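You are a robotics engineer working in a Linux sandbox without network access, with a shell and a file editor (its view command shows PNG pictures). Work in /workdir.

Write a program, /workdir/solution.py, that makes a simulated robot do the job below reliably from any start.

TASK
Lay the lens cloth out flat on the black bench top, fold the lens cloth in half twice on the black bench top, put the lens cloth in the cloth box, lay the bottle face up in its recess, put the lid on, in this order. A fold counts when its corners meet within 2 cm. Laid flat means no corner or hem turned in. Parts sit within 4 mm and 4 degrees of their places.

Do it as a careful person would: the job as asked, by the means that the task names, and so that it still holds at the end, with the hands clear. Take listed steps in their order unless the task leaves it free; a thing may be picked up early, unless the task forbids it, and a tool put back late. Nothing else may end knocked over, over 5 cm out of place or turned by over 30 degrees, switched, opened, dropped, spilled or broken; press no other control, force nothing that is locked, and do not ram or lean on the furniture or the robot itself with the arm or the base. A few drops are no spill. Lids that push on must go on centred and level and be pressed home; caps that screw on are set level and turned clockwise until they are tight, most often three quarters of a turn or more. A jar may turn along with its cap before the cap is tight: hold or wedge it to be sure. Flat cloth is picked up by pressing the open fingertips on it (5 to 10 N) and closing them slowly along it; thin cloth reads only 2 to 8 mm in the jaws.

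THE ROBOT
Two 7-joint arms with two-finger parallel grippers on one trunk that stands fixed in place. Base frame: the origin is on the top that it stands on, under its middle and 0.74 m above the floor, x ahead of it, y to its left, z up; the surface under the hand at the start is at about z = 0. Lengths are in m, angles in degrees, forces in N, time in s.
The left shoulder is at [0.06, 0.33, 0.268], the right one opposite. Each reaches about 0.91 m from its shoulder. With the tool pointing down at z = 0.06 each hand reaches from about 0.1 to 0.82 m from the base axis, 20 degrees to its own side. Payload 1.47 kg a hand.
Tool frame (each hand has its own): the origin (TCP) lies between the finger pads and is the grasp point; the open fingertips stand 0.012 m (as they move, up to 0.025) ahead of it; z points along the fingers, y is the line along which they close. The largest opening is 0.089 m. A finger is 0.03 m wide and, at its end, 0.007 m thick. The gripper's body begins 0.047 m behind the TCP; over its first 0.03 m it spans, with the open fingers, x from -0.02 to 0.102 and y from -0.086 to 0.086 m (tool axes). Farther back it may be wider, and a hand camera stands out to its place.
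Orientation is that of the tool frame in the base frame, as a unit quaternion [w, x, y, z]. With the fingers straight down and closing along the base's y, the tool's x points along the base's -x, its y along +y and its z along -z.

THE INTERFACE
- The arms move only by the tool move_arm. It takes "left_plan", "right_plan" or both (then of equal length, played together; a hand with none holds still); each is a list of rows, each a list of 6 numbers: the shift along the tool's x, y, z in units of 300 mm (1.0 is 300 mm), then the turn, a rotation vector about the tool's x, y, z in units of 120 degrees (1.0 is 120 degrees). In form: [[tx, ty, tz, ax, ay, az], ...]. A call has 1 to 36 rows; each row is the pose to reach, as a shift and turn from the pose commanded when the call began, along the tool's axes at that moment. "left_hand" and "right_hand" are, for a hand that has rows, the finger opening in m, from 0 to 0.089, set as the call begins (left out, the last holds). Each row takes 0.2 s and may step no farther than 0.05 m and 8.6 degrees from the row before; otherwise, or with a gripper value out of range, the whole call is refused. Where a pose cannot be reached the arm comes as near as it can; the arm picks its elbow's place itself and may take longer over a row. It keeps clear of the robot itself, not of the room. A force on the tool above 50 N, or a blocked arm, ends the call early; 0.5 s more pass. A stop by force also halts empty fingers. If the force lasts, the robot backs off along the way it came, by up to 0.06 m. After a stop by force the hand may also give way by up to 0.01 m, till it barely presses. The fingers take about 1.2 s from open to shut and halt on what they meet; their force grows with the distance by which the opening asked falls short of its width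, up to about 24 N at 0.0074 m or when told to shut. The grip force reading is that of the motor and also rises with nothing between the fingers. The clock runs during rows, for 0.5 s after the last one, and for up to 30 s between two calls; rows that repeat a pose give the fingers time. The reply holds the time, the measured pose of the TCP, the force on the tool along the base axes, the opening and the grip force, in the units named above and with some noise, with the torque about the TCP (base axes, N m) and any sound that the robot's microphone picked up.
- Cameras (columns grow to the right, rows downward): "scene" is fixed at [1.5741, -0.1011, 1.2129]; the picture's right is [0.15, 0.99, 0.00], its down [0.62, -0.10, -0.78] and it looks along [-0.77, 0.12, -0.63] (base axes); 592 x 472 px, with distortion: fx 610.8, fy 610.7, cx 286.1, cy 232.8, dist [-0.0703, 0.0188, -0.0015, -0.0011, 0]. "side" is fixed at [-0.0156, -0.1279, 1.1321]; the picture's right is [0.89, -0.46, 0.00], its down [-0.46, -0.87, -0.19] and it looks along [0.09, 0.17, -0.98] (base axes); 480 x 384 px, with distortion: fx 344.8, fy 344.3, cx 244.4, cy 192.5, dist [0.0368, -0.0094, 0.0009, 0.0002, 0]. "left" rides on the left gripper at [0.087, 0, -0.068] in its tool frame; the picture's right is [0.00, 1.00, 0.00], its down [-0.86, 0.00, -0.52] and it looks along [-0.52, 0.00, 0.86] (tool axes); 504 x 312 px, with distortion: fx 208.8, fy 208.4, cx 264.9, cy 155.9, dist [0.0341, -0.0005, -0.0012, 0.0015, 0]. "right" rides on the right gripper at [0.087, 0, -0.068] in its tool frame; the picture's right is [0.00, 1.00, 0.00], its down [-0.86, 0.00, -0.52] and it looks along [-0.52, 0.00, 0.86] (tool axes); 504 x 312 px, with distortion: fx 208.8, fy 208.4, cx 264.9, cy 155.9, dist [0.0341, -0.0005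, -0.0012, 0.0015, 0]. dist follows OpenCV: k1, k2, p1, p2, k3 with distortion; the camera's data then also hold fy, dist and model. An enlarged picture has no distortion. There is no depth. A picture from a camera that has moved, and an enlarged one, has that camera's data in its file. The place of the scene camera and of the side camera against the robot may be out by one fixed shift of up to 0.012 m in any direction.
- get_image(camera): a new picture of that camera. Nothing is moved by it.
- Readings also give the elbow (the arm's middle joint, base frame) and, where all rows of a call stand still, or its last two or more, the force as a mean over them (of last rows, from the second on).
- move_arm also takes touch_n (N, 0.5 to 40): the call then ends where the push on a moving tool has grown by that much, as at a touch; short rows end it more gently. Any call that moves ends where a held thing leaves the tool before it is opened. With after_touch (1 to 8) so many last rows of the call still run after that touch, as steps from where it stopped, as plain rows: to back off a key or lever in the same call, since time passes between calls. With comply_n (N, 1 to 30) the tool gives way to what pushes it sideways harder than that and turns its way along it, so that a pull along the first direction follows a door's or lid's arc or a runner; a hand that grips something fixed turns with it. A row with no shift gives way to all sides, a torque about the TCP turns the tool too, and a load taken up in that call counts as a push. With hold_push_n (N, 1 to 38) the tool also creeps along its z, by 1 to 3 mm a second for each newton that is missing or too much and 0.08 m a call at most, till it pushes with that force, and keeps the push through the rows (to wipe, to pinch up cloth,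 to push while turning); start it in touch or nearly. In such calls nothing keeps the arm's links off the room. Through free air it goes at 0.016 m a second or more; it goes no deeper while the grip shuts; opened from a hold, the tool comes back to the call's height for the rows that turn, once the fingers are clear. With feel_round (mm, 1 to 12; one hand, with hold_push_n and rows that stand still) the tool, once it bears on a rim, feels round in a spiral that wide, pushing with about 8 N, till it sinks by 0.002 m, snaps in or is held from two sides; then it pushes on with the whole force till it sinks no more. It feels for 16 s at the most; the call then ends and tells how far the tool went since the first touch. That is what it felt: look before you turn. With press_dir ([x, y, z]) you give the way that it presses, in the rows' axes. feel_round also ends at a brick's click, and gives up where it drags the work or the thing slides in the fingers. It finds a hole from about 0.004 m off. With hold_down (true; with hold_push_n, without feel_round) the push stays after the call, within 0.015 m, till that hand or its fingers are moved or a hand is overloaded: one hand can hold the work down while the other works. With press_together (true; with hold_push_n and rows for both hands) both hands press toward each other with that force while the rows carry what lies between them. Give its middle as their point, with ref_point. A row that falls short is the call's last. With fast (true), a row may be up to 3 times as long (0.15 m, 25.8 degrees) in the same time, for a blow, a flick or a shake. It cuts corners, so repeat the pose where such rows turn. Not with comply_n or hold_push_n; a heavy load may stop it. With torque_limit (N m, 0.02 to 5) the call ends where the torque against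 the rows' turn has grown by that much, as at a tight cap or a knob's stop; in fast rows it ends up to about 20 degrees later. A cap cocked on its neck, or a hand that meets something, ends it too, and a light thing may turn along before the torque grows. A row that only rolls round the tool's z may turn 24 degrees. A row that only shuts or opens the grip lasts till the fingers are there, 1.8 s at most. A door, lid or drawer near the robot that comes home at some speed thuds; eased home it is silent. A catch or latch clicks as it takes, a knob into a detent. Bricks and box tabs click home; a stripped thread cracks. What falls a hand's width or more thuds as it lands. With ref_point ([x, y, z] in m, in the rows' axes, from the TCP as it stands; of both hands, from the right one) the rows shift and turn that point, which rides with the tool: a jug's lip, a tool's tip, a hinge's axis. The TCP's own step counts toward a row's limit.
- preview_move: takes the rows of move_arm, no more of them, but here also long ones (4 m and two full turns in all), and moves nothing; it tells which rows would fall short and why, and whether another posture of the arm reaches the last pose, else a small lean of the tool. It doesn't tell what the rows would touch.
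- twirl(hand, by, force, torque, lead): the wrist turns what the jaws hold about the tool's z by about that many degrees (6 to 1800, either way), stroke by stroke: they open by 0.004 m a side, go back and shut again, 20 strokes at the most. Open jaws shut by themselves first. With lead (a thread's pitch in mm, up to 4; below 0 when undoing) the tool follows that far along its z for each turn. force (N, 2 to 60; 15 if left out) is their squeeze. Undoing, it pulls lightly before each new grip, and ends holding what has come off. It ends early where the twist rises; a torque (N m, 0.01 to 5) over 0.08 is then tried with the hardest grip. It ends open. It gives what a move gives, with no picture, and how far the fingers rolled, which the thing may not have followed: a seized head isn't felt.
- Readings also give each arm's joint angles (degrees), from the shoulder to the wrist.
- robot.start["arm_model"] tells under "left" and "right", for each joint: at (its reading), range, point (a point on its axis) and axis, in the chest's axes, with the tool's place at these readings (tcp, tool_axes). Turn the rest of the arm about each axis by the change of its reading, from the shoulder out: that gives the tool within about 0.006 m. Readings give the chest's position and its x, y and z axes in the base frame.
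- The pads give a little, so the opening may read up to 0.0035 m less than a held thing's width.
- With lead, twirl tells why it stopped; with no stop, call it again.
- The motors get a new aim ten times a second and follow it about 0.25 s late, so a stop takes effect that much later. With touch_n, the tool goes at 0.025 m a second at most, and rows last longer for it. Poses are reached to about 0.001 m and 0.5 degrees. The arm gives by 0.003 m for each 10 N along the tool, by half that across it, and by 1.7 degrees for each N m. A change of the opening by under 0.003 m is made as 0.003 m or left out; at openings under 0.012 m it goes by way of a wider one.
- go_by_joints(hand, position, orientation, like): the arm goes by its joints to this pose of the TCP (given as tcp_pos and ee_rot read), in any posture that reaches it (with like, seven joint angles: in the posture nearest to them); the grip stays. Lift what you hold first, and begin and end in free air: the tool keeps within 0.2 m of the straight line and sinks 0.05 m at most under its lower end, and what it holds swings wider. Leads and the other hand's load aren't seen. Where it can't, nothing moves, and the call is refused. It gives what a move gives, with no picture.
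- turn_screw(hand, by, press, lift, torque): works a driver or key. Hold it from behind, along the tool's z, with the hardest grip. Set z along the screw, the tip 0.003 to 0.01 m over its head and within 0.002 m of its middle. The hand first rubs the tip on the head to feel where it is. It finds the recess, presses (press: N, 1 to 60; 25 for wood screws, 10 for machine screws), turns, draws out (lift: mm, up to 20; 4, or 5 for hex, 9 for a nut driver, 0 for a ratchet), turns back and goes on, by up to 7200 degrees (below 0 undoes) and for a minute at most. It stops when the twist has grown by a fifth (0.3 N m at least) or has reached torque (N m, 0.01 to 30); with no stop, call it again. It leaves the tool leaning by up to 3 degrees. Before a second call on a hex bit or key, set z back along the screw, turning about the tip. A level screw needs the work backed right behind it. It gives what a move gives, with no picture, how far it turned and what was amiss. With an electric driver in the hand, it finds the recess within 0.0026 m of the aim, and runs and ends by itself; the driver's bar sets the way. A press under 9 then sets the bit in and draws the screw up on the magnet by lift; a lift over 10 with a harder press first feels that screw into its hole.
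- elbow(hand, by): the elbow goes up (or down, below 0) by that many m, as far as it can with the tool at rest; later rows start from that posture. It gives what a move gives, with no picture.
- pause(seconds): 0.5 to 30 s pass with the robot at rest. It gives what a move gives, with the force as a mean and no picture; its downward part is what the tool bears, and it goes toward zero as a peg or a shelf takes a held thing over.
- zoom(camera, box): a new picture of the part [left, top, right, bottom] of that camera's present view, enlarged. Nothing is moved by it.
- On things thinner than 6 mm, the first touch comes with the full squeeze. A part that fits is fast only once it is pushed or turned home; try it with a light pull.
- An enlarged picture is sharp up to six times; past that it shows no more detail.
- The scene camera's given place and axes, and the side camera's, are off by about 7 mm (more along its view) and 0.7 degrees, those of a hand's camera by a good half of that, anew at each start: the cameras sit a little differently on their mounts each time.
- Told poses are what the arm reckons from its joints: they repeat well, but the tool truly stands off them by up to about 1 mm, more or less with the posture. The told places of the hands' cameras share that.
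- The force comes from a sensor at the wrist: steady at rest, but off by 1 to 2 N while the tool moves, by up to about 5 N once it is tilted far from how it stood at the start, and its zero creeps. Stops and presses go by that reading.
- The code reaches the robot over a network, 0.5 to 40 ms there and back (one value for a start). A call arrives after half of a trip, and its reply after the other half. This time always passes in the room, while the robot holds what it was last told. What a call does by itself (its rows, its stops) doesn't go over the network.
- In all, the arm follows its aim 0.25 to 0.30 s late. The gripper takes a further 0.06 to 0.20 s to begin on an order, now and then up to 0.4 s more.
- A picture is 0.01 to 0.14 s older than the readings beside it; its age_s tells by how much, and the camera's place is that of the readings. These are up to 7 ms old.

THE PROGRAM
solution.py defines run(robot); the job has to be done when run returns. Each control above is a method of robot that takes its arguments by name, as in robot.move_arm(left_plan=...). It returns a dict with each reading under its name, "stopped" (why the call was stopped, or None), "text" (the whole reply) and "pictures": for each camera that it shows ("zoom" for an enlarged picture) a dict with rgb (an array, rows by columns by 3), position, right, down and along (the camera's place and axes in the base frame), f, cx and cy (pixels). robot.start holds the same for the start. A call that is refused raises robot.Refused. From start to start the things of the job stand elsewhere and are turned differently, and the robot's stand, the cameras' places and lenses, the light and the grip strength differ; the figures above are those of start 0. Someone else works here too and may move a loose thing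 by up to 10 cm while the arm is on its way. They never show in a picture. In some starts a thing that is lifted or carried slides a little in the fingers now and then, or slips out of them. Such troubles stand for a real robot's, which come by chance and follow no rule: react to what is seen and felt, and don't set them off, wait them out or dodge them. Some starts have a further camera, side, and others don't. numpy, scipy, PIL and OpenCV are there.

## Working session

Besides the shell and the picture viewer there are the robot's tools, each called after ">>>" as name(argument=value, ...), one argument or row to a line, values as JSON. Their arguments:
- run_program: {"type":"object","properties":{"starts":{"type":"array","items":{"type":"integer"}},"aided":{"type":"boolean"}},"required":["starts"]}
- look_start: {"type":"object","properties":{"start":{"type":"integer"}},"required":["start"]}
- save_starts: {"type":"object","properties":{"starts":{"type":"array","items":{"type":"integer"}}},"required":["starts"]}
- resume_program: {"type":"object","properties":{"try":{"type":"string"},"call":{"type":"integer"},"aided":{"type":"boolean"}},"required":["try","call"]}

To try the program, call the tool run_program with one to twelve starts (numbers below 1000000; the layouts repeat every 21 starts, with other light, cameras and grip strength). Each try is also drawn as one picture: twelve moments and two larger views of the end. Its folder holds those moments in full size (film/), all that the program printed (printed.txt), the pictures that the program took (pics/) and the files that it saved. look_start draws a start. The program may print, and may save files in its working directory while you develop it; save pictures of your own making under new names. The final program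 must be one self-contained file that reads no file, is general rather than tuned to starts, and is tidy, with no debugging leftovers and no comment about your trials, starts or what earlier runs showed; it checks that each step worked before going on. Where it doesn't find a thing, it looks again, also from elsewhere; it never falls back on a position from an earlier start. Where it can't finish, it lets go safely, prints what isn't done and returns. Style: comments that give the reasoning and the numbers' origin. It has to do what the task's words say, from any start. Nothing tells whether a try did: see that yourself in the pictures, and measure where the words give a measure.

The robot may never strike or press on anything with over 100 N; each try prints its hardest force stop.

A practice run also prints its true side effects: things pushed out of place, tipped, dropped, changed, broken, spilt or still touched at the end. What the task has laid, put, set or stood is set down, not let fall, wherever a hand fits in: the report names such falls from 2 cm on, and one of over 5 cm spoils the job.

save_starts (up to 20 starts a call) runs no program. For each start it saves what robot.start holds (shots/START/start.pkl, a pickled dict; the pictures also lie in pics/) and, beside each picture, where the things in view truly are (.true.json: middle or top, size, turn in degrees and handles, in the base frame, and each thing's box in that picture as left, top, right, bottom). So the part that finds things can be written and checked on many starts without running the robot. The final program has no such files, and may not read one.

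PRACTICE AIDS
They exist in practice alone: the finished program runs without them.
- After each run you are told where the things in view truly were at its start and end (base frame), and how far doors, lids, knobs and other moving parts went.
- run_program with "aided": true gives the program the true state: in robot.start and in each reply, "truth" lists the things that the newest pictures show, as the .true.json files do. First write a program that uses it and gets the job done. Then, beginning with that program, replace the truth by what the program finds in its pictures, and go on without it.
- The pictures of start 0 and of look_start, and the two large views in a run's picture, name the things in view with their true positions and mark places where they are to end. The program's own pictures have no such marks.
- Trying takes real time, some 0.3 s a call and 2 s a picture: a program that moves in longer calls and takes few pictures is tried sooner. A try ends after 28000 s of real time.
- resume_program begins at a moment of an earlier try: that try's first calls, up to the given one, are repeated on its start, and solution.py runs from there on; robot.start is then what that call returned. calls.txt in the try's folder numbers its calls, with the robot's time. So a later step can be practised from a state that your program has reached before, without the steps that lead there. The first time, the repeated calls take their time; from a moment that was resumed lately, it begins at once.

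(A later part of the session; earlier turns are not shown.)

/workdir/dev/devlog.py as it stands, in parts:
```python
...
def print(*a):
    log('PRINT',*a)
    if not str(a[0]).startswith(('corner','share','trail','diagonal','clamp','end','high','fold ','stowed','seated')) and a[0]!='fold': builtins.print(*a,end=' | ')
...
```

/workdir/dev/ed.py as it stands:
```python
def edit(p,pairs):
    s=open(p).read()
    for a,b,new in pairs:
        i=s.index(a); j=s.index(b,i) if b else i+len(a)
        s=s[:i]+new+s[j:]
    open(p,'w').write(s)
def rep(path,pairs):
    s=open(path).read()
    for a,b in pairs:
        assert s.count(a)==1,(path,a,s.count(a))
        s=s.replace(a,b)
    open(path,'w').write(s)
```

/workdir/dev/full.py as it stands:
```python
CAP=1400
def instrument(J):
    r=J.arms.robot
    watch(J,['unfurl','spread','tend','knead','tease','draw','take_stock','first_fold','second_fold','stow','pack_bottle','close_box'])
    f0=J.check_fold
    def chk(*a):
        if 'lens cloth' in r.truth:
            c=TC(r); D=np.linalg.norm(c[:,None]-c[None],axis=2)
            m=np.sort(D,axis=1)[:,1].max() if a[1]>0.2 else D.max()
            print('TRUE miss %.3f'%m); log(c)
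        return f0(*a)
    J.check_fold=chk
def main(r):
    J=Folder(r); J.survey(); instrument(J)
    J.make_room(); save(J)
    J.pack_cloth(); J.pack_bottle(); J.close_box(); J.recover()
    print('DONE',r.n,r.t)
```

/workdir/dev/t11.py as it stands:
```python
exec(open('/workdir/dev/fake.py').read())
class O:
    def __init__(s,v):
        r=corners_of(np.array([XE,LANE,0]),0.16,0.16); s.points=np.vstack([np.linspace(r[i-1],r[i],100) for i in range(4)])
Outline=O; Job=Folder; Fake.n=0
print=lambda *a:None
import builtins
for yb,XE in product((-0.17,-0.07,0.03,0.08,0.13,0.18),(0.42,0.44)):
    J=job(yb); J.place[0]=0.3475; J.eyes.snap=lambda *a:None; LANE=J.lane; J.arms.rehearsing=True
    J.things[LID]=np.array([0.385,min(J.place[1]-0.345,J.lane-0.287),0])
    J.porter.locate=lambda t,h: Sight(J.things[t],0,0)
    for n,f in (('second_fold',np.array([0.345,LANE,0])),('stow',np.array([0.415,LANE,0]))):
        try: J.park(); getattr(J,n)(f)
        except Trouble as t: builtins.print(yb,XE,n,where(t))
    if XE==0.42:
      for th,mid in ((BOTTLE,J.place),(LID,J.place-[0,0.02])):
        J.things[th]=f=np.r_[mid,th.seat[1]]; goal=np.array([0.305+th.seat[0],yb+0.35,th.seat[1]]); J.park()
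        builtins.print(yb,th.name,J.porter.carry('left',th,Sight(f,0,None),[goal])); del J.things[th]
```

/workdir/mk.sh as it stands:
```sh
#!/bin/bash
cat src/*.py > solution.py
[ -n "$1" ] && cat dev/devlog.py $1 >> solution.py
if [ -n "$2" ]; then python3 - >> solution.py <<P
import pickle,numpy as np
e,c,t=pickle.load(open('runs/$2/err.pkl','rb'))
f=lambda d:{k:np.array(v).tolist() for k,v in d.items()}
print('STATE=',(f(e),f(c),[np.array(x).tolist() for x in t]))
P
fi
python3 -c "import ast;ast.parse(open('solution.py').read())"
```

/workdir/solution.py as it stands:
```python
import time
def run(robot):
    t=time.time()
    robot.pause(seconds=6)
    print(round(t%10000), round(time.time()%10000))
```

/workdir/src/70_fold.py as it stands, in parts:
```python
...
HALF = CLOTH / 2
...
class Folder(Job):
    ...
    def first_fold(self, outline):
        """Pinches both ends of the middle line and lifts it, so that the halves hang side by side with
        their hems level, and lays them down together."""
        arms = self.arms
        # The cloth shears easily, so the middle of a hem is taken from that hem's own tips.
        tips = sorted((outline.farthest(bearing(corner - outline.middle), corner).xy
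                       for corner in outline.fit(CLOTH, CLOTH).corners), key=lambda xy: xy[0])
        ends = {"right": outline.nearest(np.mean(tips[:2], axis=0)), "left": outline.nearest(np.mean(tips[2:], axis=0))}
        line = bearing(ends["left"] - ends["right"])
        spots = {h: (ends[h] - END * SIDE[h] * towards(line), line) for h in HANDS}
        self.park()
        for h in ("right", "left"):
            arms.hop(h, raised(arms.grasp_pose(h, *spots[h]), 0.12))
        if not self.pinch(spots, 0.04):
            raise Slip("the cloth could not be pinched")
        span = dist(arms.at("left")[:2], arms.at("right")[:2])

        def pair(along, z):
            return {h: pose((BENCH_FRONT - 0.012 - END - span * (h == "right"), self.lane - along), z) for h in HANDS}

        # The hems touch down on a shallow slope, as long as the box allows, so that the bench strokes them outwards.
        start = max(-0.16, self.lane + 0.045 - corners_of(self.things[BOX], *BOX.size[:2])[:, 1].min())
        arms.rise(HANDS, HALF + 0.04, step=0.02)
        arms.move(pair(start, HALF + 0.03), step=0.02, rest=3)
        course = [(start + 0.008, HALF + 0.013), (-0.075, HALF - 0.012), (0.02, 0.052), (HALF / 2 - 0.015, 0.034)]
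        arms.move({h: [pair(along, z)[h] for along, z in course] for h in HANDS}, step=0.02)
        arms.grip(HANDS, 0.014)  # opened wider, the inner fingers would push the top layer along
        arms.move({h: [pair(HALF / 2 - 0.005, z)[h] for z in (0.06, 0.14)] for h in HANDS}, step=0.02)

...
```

View /tmp/a.png

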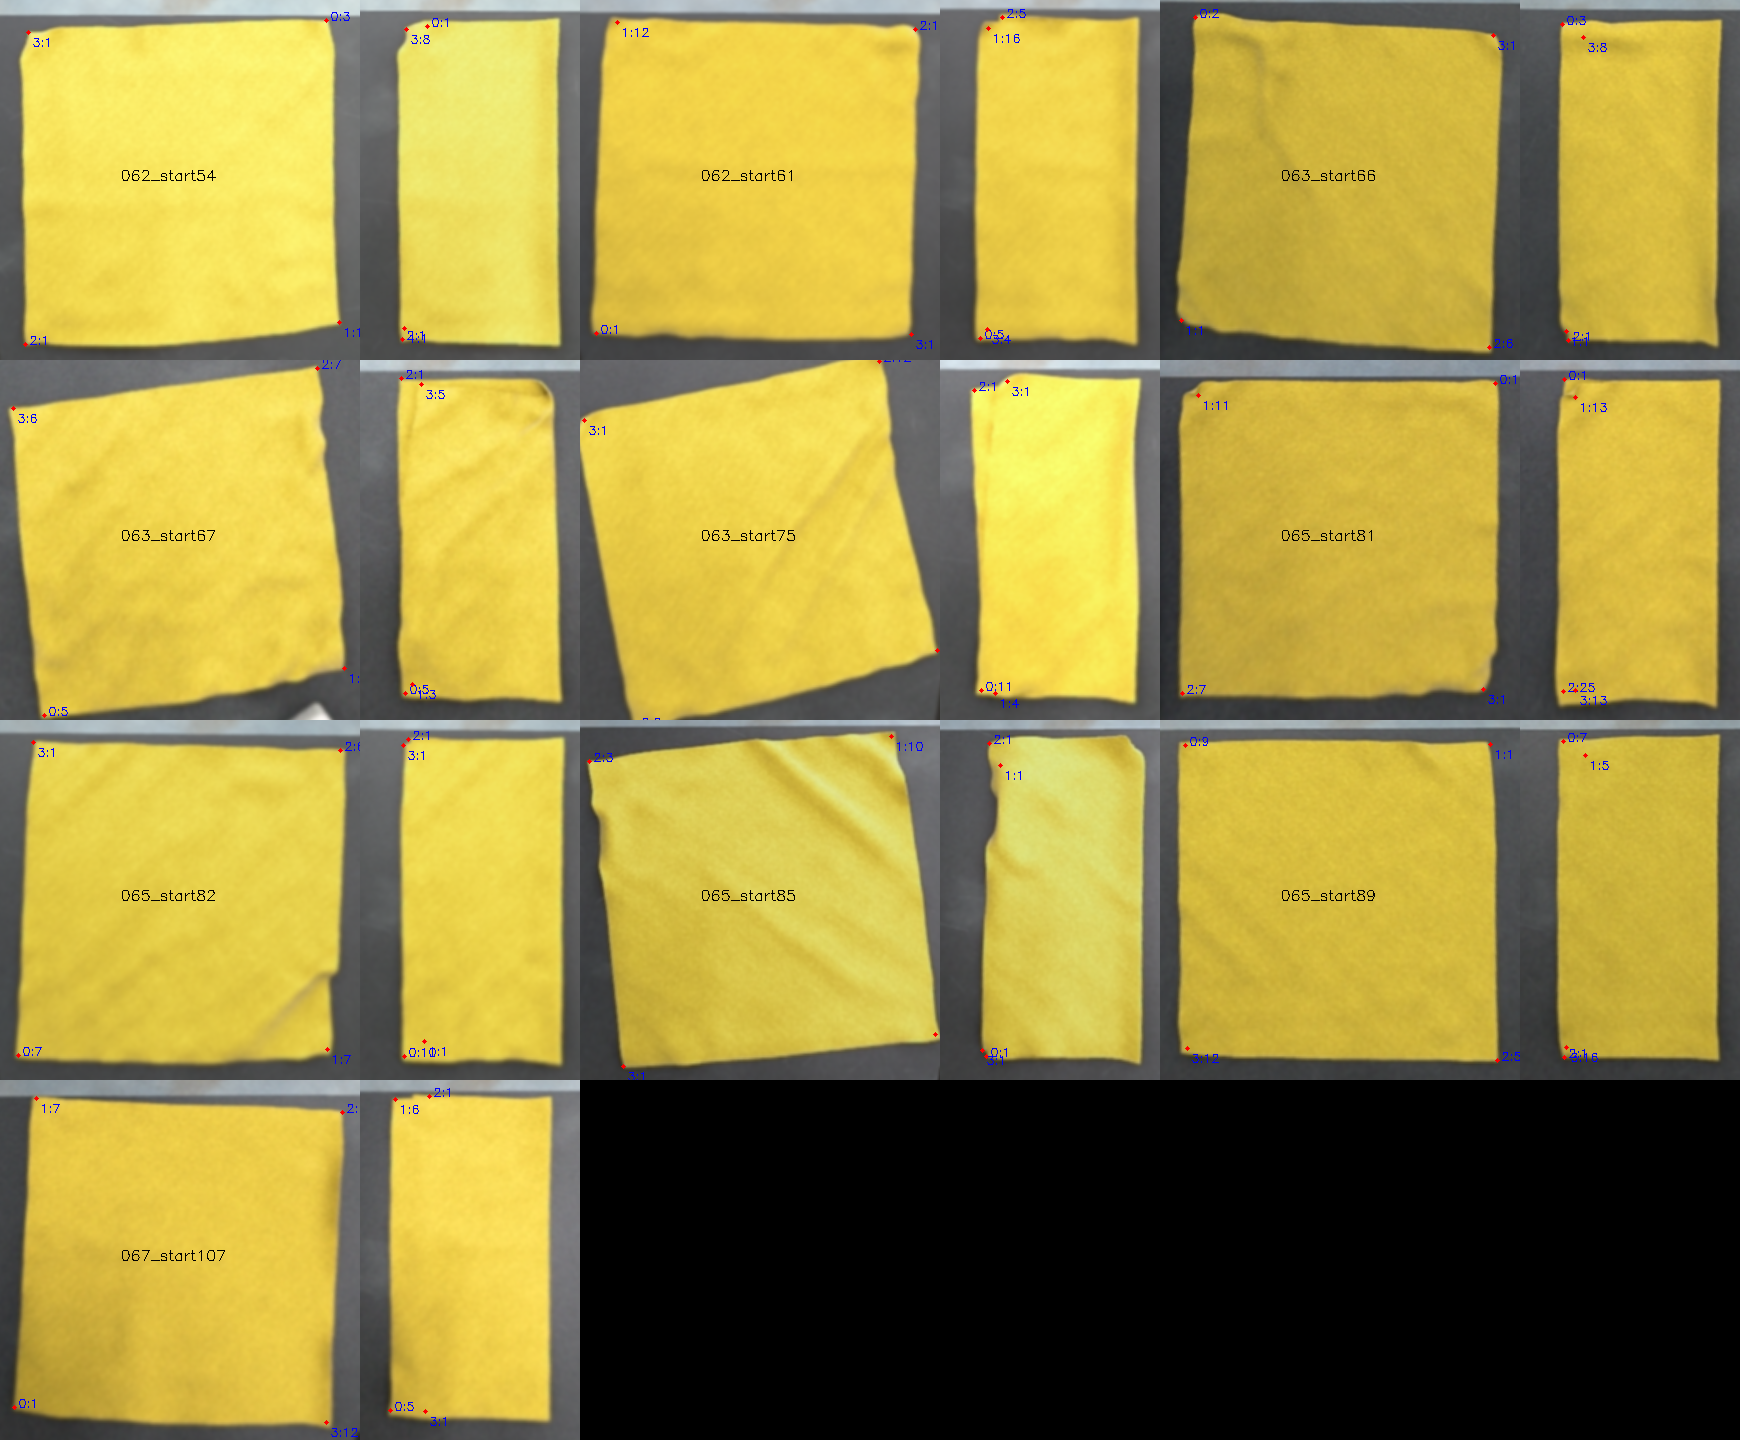

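```bash
cd /workdir && python3 - <<'E'
exec(open('dev/ed.py').read())
rep('src/70_fold.py',[('(-0.075, HALF - 0.012), (0.02, 0.052)','(-0.05, HALF - 0.013), (0.03, 0.056)')])
E
grep -a -E "PRINT|BEGIN|!!" runs/065_start84/log.txt | tail -42 | cut -c1-200; grep -a -l "bottle has slipped\|held thing" runs/06[3-7]_start*/log.txt | wc -l; grep -a -h "PRINT \(moving\|placing\|the bottle\|the lid\)" runs/06[2-7]_start*/log.txt | cut -c1-130 | sort | uniq -c | sort -rn
```

```text
PRINT left hand: the bottle is not to be seen
PRINT right hand: the bottle is not to be seen
PRINT moving the bottle: the bottle was not found
PRINT left hand: the bottle is not to be seen
PRINT right hand: the bottle is not to be seen
PRINT moving the bottle: the bottle was not found
PRINT left hand: the bottle is not to be seen
PRINT right hand: the bottle is not to be seen
PRINT moving the bottle: the bottle was not found
PRINT left hand: the bottle is not to be seen
PRINT right hand: the bottle is not to be seen
PRINT moving the bottle: the bottle was not found
PRINT placing the bottle: the bottle could not be moved
PRINT left hand: the bottle is not to be seen
PRINT right hand: the bottle is not to be seen
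PRINT moving the bottle: the bottle was not found
PRINT left hand: the bottle is not to be seen
PRINT right hand: the bottle is not to be seen
PRINT moving the bottle: the bottle was not found
PRINT left hand: the bottle is not to be seen
PRINT right hand: the bottle is not to be seen
PRINT moving the bottle: the bottle was not found
PRINT left hand: the bottle is not to be seen
PRINT right hand: the bottle is not to be seen
PRINT moving the bottle: the bottle was not found
PRINT left hand: the bottle is not to be seen
PRINT right hand: the bottle is not to be seen
PRINT moving the bottle: the bottle was not found
PRINT placing the bottle: the bottle could not be moved
PRINT left hand: the bottle is not to be seen
PRINT right hand: the bottle is not to be seen
PRINT moving the bottle: the bottle was not found
PRINT left hand: the bottle is not to be seen
PRINT right hand: the bottle is not to be seen
PRINT moving the bottle: the bottle was not found
PRINT left hand: the bottle is not to be seen
PRINT right hand: the bottle is not to be seen
PRINT moving the bottle: the bottle was not found
PRINT left hand: the bottle is not to be seen
PRINT right hand: the bottle is not to be seen
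PRINT moving the bottle: the bottle was not found
PRINT left hand: the bottle is not to be seen
24
     19 PRINT moving the bottle: the bottle was not found
      8 PRINT moving the bottle: the bottle is not in the fingers
      5 PRINT placing the bottle: the left arm has no room that way
      5 PRINT placing the bottle: the bottle could not be moved
      5 PRINT moving the lid: the lid is not in the fingers
      4 PRINT the lid is not in its seat
      3 PRINT placing the bottle: stopped in row 5 (left hand): the held thing left the tool; the commanded pose is now the measured one
      2 PRINT placing the lid: stopped in row 5 (left hand): the held thing left the tool; the commanded pose is now the measured one
      2 PRINT placing the bottle: the bottle is not in the fingers
      2 PRINT moving the bottle: the fingers met something above the bottle
      2 PRINT moving the bottle: stopped in row 8 (right hand): the held thing left the tool; the commanded pose is now the measured one
      2 PRINT moving the bottle: stopped in row 5 (right hand): the held thing left the tool; the commanded pose is now the measured one
      2 PRINT moving the bottle: stopped in row 2 (left hand): the held thing left the tool; the commanded pose is now the measured one
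      1 PRINT placing the lid: the lid is not in the fingers
      1 PRINT placing the bottle: the fingers met something above the bottle
      1 PRINT placing the bottle: stopped in row 7 (left hand): the held thing left the tool; the commanded pose is now the measured one
      1 PRINT placing the bottle: stopped in row 14 (left hand): the held thing left the tool; the commanded pose is now the measured one
      1 PRINT placing the bottle: stopped in row 12 (left hand): the held thing left the tool; the commanded pose is now the measured one
      1 PRINT placing the bottle: stopped in row 10 (left hand): the held thing left the tool; the commanded pose is now the measured one
      1 PRINT moving the lid: the fingers met something above the lid
      1 PRINT moving the lid: stopped in row 8 (right hand): the held thing left the tool; the commanded pose is now the measured one
      1 PRINT moving the lid: stopped in row 17 (right hand): the held thing left the tool; the commanded pose is now the measured one
      1 PRINT moving the bottle: stopped in row 9 (right hand): the held thing left the tool; the commanded pose is now the measured one
      1 PRINT moving the bottle: stopped in row 7 (right hand): the held thing left the tool; the commanded pose is now the measured one
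      1 PRINT moving the bottle: stopped in row 5 (left hand): the held thing left the tool; the commanded pose is now the measured one
      1 PRINT moving the bottle: stopped in row 4 (right hand): the held thing left the tool; the commanded pose is now the measured one
      1 PRINT moving the bottle: stopped in row 4 (left hand): the held thing left the tool; the commanded pose is now the measured one
      1 PRINT moving the bottle: stopped in row 2 (right hand): the held thing left the tool; the commanded pose is now the measured one
      1 PRINT moving the bottle: stopped in row 19 (right hand): the held thing left the tool; the commanded pose is now the measured one
      1 PRINT moving the bottle: stopped in row 16 (right hand): the held thing left the tool; the commanded pose is now the measured one
```

```bash
cd /workdir && grep -a -n -E "PRINT|BEGIN|!!" runs/065_start84/log.txt | grep -a -A14 "pack_bottle" | cut -c1-220; n=$(grep -a -n "BEGIN pack_bottle" runs/065_start84/log.txt | cut -d: -f1); sed -n "$n,$((n+110))p" runs/065_start84/log.txt | cut -c1-200 | grep -a -v cloth; grep -a -n "held thing" runs/06[2-7]_start*/log.txt | grep -a "PRINT \(moving\|placing\) the bottle" | cut -d: -f1 | uniq -c
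```

```text
896:BEGIN pack_bottle 382
919:   !! ['right hand out of reach, approached as far as the arm can: row 1']
926:   !! ["stopped in row 1 (right hand): the force on the tool changed by as much as was asked; the commanded pose now lies on the row's line, as far along as the tool got"]
949:PRINT high -0.006
964:   !! ['left hand out of reach, approached as far as the arm can: row 1']
967:   !! ["stopped in row 3 (left hand): the force on the tool changed by as much as was asked; the commanded pose now lies on the row's line, as far along as the tool got"]
974:PRINT placing the bottle: the left arm has no room that way
991:   !! ['stopped in row 5 (left hand): the held thing left the tool; the commanded pose is now the measured one']
996:PRINT moving the bottle: stopped in row 5 (left hand): the held thing left the tool; the commanded pose is now the measured one
1019:   !! ['left hand out of reach, approached as far as the arm can: row 1']
1026:   !! ["stopped in row 1 (left hand): the force on the tool changed by as much as was asked; the commanded pose now lies on the row's line, as far along as the tool got"]
1047:PRINT high -0.006
1060:   !! ['heard: thud', 'stopped in row 14 (left hand): the held thing left the tool; the commanded pose is now the measured one']
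1065:PRINT placing the bottle: stopped in row 14 (left hand): the held thing left the tool; the commanded pose is now the measured one
1090:PRINT left hand: the bottle is not to be seen
BEGIN pack_bottle 382
[#383 667s real 2454] go_by_joints {}
     left [ 0.42   0.45   0.26   0.     0.115 -0.229] F [0.1, -0.2, -0.2] w 0.0889 0.1 j [-16, -18, -2, 130, 0, 68, -17]
[#384 669s real 2458] go_by_joints {}
     right [ 0.355 -0.124  0.16  34.913 -0.109 -0.034] F [-0.1, 0.3, 0.2] w 0.0796 0.1 j [33, -16, 1, 145, 0, 50, 0]
[#385 671s real 2462] go_by_joints {}
     right [  0.052  -0.17    0.152  31.843 -18.061  -0.008] F [0.2, 0.7, 0.6] w 0.0796 0.1 j [95, -68, 21, 174, 2, 76, 70]
[#386 673s real 2464] move_arm {'right_plan': 1, 'right_hand': 0.089}
     right [  0.052  -0.17    0.152  31.843 -17.952   0.023] F [0.1, 0.9, 0.4] w 0.0884 0.1 j [95, -68, 21, 174, 2, 76, 70]
[#387 673s real 2464] zoom {'camera': 'right', 'box': [188, 47, 340, 198]}
[#388 678s real 2471] go_by_joints {}
     right [   0.097   -0.172    0.12  -141.805   14.883   14.052] F [0.0, 0.4, 0.2] w 0.0884 0.1 j [90, -44, -26, 168, -8, 71, -140]
[#389 680s real 2473] move_arm {'right_plan': 5, 'right_hand': 0.064}
     right [   0.097   -0.172    0.081 -141.442   13.996   11.237] F [0.2, 0.0, 0.2] w 0.0637 0.1 j [89, -41, -28, 173, -10, 60, -142]
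[#390 683s real 2477] move_arm {'right_plan': 2, 'touch_n': 6}
     right [   0.097   -0.172    0.036 -141.956   14.038   11.167] F [0.4, 0.2, 0.3] w 0.0637 0.0 j [91, -28, -32, 176, -10, 45, -145]
[#391 684s real 2480] move_arm {'right_plan': 1, 'right_hand': 0.0}
     right [   0.097   -0.172    0.036 -141.956   14.038   11.167] F [0.4, 0.1, 0.4] w 0.0341 27.1 j [91, -28, -32, 176, -10, 45, -145]
[#392 687s real 2484] move_arm {'right_plan': 10}
     right [   0.174   -0.215    0.081 -173.666   23.075    7.291] F [0.3, 0.0, -0.5] w 0.0341 27.0 j [70, -34, -39, 168, -13, 63, -137]
[#393 688s real 2486] elbow {'by': 0.1}
     right [   0.175   -0.215    0.081 -173.549   23.059    7.429] F [0.5, 0.0, -0.5] w 0.0341 26.7 j [53, -29, -20, 168, -2, 62, -147]
   !! ['right hand out of reach, approached as far as the arm can: row 1']
[#394 693s real 2495] move_arm {'right_plan': 22}
     right [  0.349  -0.001   0.081  89.262  -0.034 -17.979] F [0.4, 0.1, -0.7] w 0.0341 26.9 j [61, 3, -14, 144, 35, 22, -73]
[#395 694s real 2497] move_arm {'right_plan': 2}
     right [  0.348  -0.      0.056  89.918  -0.094 -18.139] F [0.3, 0.4, -0.5] w 0.0341 27.2 j [60, 7, -12, 144, 43, 19, -81]
[#396 696s real 2500] move_arm {'right_plan': 1, 'touch_n': 5}
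     right [  0.347   0.      0.036  89.918  -0.013 -18.059] F [0.3, 0.3, 0.5] w 0.0341 27.5 j [59, 11, -9, 143, 50, 17, -87]
   !! ["stopped in row 1 (right hand): the force on the tool changed by as much as was asked; the commanded pose now lies on the row's line, as far along as the tool got"]
[#397 697s real 2501] move_arm {'right_plan': 1, 'right_hand': 0.046}
     right [  0.347   0.      0.036  89.918  -0.013 -18.219] F [0.4, 0.2, 0.1] w 0.046 0.0 j [59, 11, -9, 143, 50, 17, -87]
[#398 698s real 2502] move_arm {'right_plan': 1}
     right [  0.347  -0.001   0.055  89.918  -0.094 -18.139] F [0.2, 0.2, 0.1] w 0.046 0.1 j [60, 7, -11, 144, 43, 19, -81]
[#399 699s real 2504] move_arm {'right_plan': 2}
     right [  0.347  -0.      0.136  89.754  -0.039 -18.059] F [0.3, 0.0, 0.1] w 0.046 0.1 j [59, -5, -14, 143, 22, 30, -62]
[#400 701s real 2506] go_by_joints {}
     right [  0.318  -0.03    0.149  48.725 -11.84  -12.053] F [0.4, 0.4, 0.1] w 0.046 0.1 j [47, -17, 2, 154, -1, 25, 2]
[#401 702s real 2508] move_arm {'right_plan': 1, 'right_hand': 0.089}
     right [  0.318  -0.029   0.149  48.725 -11.84  -12.053] F [0.3, 0.3, 0.2] w 0.0889 0.1 j [47, -17, 2, 154, -1, 25, 2]
[#402 702s real 2509] zoom {'camera': 'right', 'box': [188, 46, 342, 199]}
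[#403 705s real 2513] go_by_joints {}
     right [ 0.42  -0.45   0.26   0.229 -0.229  0.114] F [0.2, 0.3, 0.1] w 0.0889 0.1 j [-15, -18, -2, 130, 0, 67, -17]
[#404 707s real 2516] go_by_joints {}
     left [ 0.351  0.508  0.282 31.435  0.048  0.252] F [0.2, -0.6, -0.1] w 0.0889 0.2 j [-32, -26, 0, 133, 0, 73, 0]
[#405 707s real 2517] zoom {'camera': 'left', 'box': [144, 2, 384, 241]}
[#406 710s real 2522] go_by_joints {}
     left [  0.318   0.032   0.15  -48.878 -11.989  12.272] F [0.1, -0.7, -0.2] w 0.0889 0.0 j [47, -17, 2, 155, -1, 25, 1]
[#407 710s real 2522] zoom {'camera': 'left', 'box': [188, 46, 341, 199]}
PRINT high -0.006
[#408 713s real 2526] go_by_joints {}
     left [  0.347   0.003   0.12  -90.163   0.094   9.002] F [0.3, -0.7, -0.1] w 0.0889 0.0 j [53, 0, -7, 139, 10, 35, -51]
[#409 714s real 2528] move_arm {'left_plan': 5, 'left_hand': 0.064}
     left [  0.347   0.003   0.082 -90.163   0.094   9.002] F [0.4, -0.7, -0.2] w 0.064 0.0 j [53, 4, -6, 141, 13, 28, -54]
[#410 717s real 2532] move_arm {'left_plan': 2, 'touch_n': 6}
     left [  0.347   0.001   0.035 -90.163   0.094   9.002] F [0.1, -0.7, -0.2] w 0.064 0.2 j [52, 11, -3, 141, 19, 21, -59]
[#411 718s real 2535] move_arm {'left_plan': 1, 'left_hand': 0.0}
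     left [  0.347   0.001   0.035 -90.163   0.094   9.002] F [0.2, -0.6, 0.1] w 0.0341 27.3 j [52, 11, -3, 141, 19, 21, -59]
[#412 721s real 2540] move_arm {'left_plan': 5}
     left [  0.368   0.022   0.13  -86.341  -0.855   8.981] F [0.3, -0.6, -0.7] w 0.0341 26.5 j [50, -2, -7, 139, 9, 36, -50]
[#413 726s real 2549] move_arm {'left_plan': 19}
     left [  0.206   0.481   0.132 -90.252  16.21   25.466] F [0.3, -0.7, -0.7] w 0.0341 26.6 j [5, -29, -54, 150, -14, 78, -122]
[#414 727s real 2550] elbow {'by': 0.1}
     left [  0.205   0.48    0.132 -90.252  16.207  25.625] F [0.3, -0.9, -0.7] w 0.0341 27.0 j [-9, -21, -39, 150, -7, 76, -130]
   !! ['left hand out of reach, approached as far as the arm can: row 1']
[#415 731s real 2556] move_arm {'left_plan': 3, 'touch_n': 5}
     left [  0.206   0.48    0.061 -90.252  16.207  25.625] F [0.4, -0.6, -0.7] w 0.0341 26.5 j [-6, -8, -44, 154, -1, 61, -138]
   !! ["stopped in row 3 (left hand): the force on the tool changed by as much as was asked; the commanded pose now lies on the row's line, as far along as the tool got"]
[#416 732s real 2558] move_arm {'left_plan': 1, 'left_hand': 0.041}
     left [  0.206   0.48    0.061 -90.252  16.207  25.625] F [0.9, -0.7, -0.1] w 0.0411 0.3 j [-6, -8, -44, 154, -1, 61, -138]
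[#417 733s real 2559] move_arm {'left_plan': 1}
     left [  0.205   0.481   0.081 -90.252  16.048  25.47 ] F [0.5, -0.6, -0.3] w 0.0411 0.1 j [-7, -12, -43, 153, -4, 65, -135]
[#418 734s real 2560] move_arm {'left_plan': 2}
     left [  0.206   0.481   0.136 -90.168  15.939  25.386] F [0.4, -0.7, -0.1] w 0.0411 0.0 j [-9, -22, -39, 150, -7, 77, -130]
PRINT placing the bottle: the left arm has no room that way
[#419 735s real 2562] go_by_joints {}
     left [  0.176   0.526   0.149 -43.993 -11.881  17.975] F [0.5, -1.2, -0.4] w 0.0411 0.0 j [-48, -36, -25, 160, 3, 66, -113]
[#420 737s real 2563] move_arm {'left_plan': 1, 'left_hand': 0.089}
     left [  0.176   0.526   0.149 -43.993 -11.837  18.081] F [0.1, -1.0, -0.4] w 0.0889 0.0 j [-48, -36, -25, 160, 3, 66, -113]
[#421 737s real 2564] zoom {'camera': 'left', 'box': [188, 47, 340, 198]}
[#422 738s real 2567] go_by_joints {}
     left [  0.208   0.474   0.12  -91.718   6.312  14.454] F [0.4, -0.7, -0.1] w 0.0889 0.1 j [-28, -34, -21, 163, -7, 64, -132]
[#423 740s real 2569] move_arm {'left_plan': 6, 'left_hand': 0.041}
     left [  0.209   0.474   0.088 -91.059   2.214  11.182] F [0.2, -0.7, -0.4] w 0.0408 0.1 j [-29, -35, -22, 170, -8, 52, -133]
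[#424 743s real 2573] move_arm {'left_plan': 2, 'touch_n': 6}
     left [  0.207   0.476   0.042 -91.383   0.028   9.009] F [0.3, -0.8, -1.0] w 0.0408 0.1 j [-29, -26, -26, 175, -10, 36, -135]
[#425 744s real 2576] move_arm {'left_plan': 1, 'left_hand': 0.0}
     left [  0.207   0.475   0.042 -91.3     0.101   8.921] F [-0.9, -1.2, 0.0] w 0.0341 27.3 j [-29, -26, -26, 175, -10, 36, -135]
[#426 746s real 2581] move_arm {'left_plan': 23}
     left [  0.217   0.451   0.131 -91.4    11.698  17.371] F [0.3, -0.9, 0.0] w 0.0 16.5 j [-23, -31, -19, 159, -4, 70, -128]
   !! ['stopped in row 5 (left hand): the held thing left the tool; the commanded pose is now the measured one']
[#427 747s real 2583] move_arm {'left_plan': 1, 'left_hand': 0.041}
     left [  0.217   0.451   0.131 -91.484  11.801  17.614] F [0.4, -0.6, 0.0] w 0.0411 0.1 j [-23, -31, -19, 159, -4, 70, -128]
[#428 748s real 2584] move_arm {'left_plan': 1}
     left [  0.217   0.451   0.151 -91.241  13.506  18.867] F [0.5, -0.5, -0.2] w 0.0411 0.0 j [-23, -31, -19, 156, -3, 76, -127]
PRINT moving the bottle: stopped in row 5 (left hand): the held thing left the tool; the commanded pose is now the measured one
[#429 749s real 2587] go_by_joints {}
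     left [  0.188   0.512   0.145 -52.498 -12.135  24.042] F [0.1, -0.9, -0.1] w 0.0411 0.1 j [-44, -32, -28, 158, 6, 68, -122]
[#430 750s real 2588] move_arm {'left_plan': 1, 'left_hand': 0.089}
     left [  0.188   0.511   0.145 -52.446 -12.086  23.866] F [0.2, -1.1, -0.4] w 0.0889 0.1 j [-44, -32, -28, 158, 6, 68, -122]
[#431 750s real 2589] zoom {'camera': 'left', 'box': [190, 47, 340, 198]}
[#432 752s real 2590] go_by_joints {}
     left [  0.177   0.526   0.149 -44.145 -12.014  17.937] F [0.1, -1.0, -0.4] w 0.0889 0.1 j [-49, -36, -25, 160, 3, 66, -114]
[#433 752s real 2591] zoom {'camera': 'left', 'box': [189, 47, 340, 198]}
      1 runs/063_start73/log.txt
      2 runs/065_start81/log.txt
      2 runs/065_start84/log.txt
      1 runs/065_start88/log.txt
      2 runs/066_start90/log.txt
      3 runs/066_start91/log.txt
      7 runs/066_start96/log.txt
      2 runs/067_start106/log.txt
      1 runs/067_start107/log.txt
```

```bash
cd /workdir && cat > dev/t67.py <<'E'
import re,glob,ast,sys,collections,numpy as np
S=collections.defaultdict(lambda:np.zeros(4)); St=collections.defaultdict(lambda:np.zeros(3))
for d in sorted(glob.glob('runs/%s_start*'%sys.argv[1])):
    t0=r0=0; stage='survey'
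    for l in open(d+'/log.txt',errors='ignore'):
        if l.startswith('BEGIN'): stage=l.split()[1]; St[stage][0]+=1
        m=re.match(r'\[#(\d+) (\d+)s real (\d+)\] (\w+) (.*)',l)
        if m:
            t,r=int(m.group(2)),int(m.group(3)); kw=ast.literal_eval(re.sub(r'np.float64\((.*?)\)',r'\1',m.group(5))); k=m.group(4); n=max(kw.get('left_plan',0),kw.get('right_plan',0))
            if k=='move_arm': k+=' '+' '.join(x for x in('touch_n','hold_push_n','fast') if x in kw)+(' grip' if 'left_hand' in kw or 'right_hand' in kw else '')
            S[k]+=[1,t-t0,r-r0,0.5+0.2*n if n else 0]; St[stage][1:]+=[t-t0,r-r0]; t0,r0=t,r
T=sum(S.values())
for k,v in sorted(S.items(),key=lambda x:-x[1][1]): print('%-30s n %5d sim %6d (%.0f%%) real %6d  sim/call %.2f nominal %.2f real/call %.2f'%(k,v[0],v[1],100*v[1]/T[1],v[2],v[1]/v[0],v[3]/v[0],v[2]/v[0]))
for k,v in St.items(): print(k,v,(v[1:]/max(v[0],1)).round())
E
python3 dev/t67.py 067
```

```text
go_by_joints                   n  1825 sim   4409 (35%) real   4736  sim/call 2.42 nominal 0.00 real/call 2.60
move_arm                       n  1583 sim   2871 (23%) real   7787  sim/call 1.81 nominal 1.67 real/call 4.92
move_arm  grip                 n  1335 sim   2411 (19%) real   4162  sim/call 1.81 nominal 1.02 real/call 3.12
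move_arm hold_push_n grip      n   953 sim   1847 (15%) real   4883  sim/call 1.94 nominal 0.81 real/call 5.12
move_arm touch_n               n   518 sim    837 (7%) real   1368  sim/call 1.62 nominal 1.01 real/call 2.64
move_arm hold_push_n           n   100 sim    192 (2%) real    457  sim/call 1.92 nominal 1.88 real/call 4.57
move_arm fast                  n   120 sim    121 (1%) real    216  sim/call 1.01 nominal 0.70 real/call 1.80
get_image                      n    24 sim      0 (0%) real     13  sim/call 0.00 nominal 0.00 real/call 0.54
zoom                           n  1142 sim      0 (0%) real    634  sim/call 0.00 nominal 0.00 real/call 0.56
survey [  0. 753. 975.] [753. 975.]
unfurl [  98. 3599. 9117.] [37. 93.]
spread [  45. 3225. 7179.] [ 72. 160.]
draw [  72. 1325. 1522.] [18. 21.]
tend [ 66. 714. 791.] [11. 12.]
tease [ 19. 245. 383.] [13. 20.]
first_fold [ 10. 451. 963.] [45. 96.]
second_fold [   9.  506. 1060.] [ 56. 118.]
stow [  8. 448. 835.] [ 56. 104.]
pack_bottle [  7. 523. 467.] [75. 67.]
close_box [  7. 545. 456.] [78. 65.]
knead [ 22. 354. 508.] [16. 23.]
```

```bash
cd /workdir && sed -i 's/^CAP=1400/CAP=1500/' dev/full.py && ./mk.sh dev/full.py && timeout 300 python3 dev/t11.py 2>&1 | tail -8; cp -r src bak/src_073
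```

```text
0.03 bottle True
0.03 lid True
0.08 bottle True
0.08 lid True
0.13 bottle True
0.13 lid True
0.18 bottle True
0.18 lid True
```

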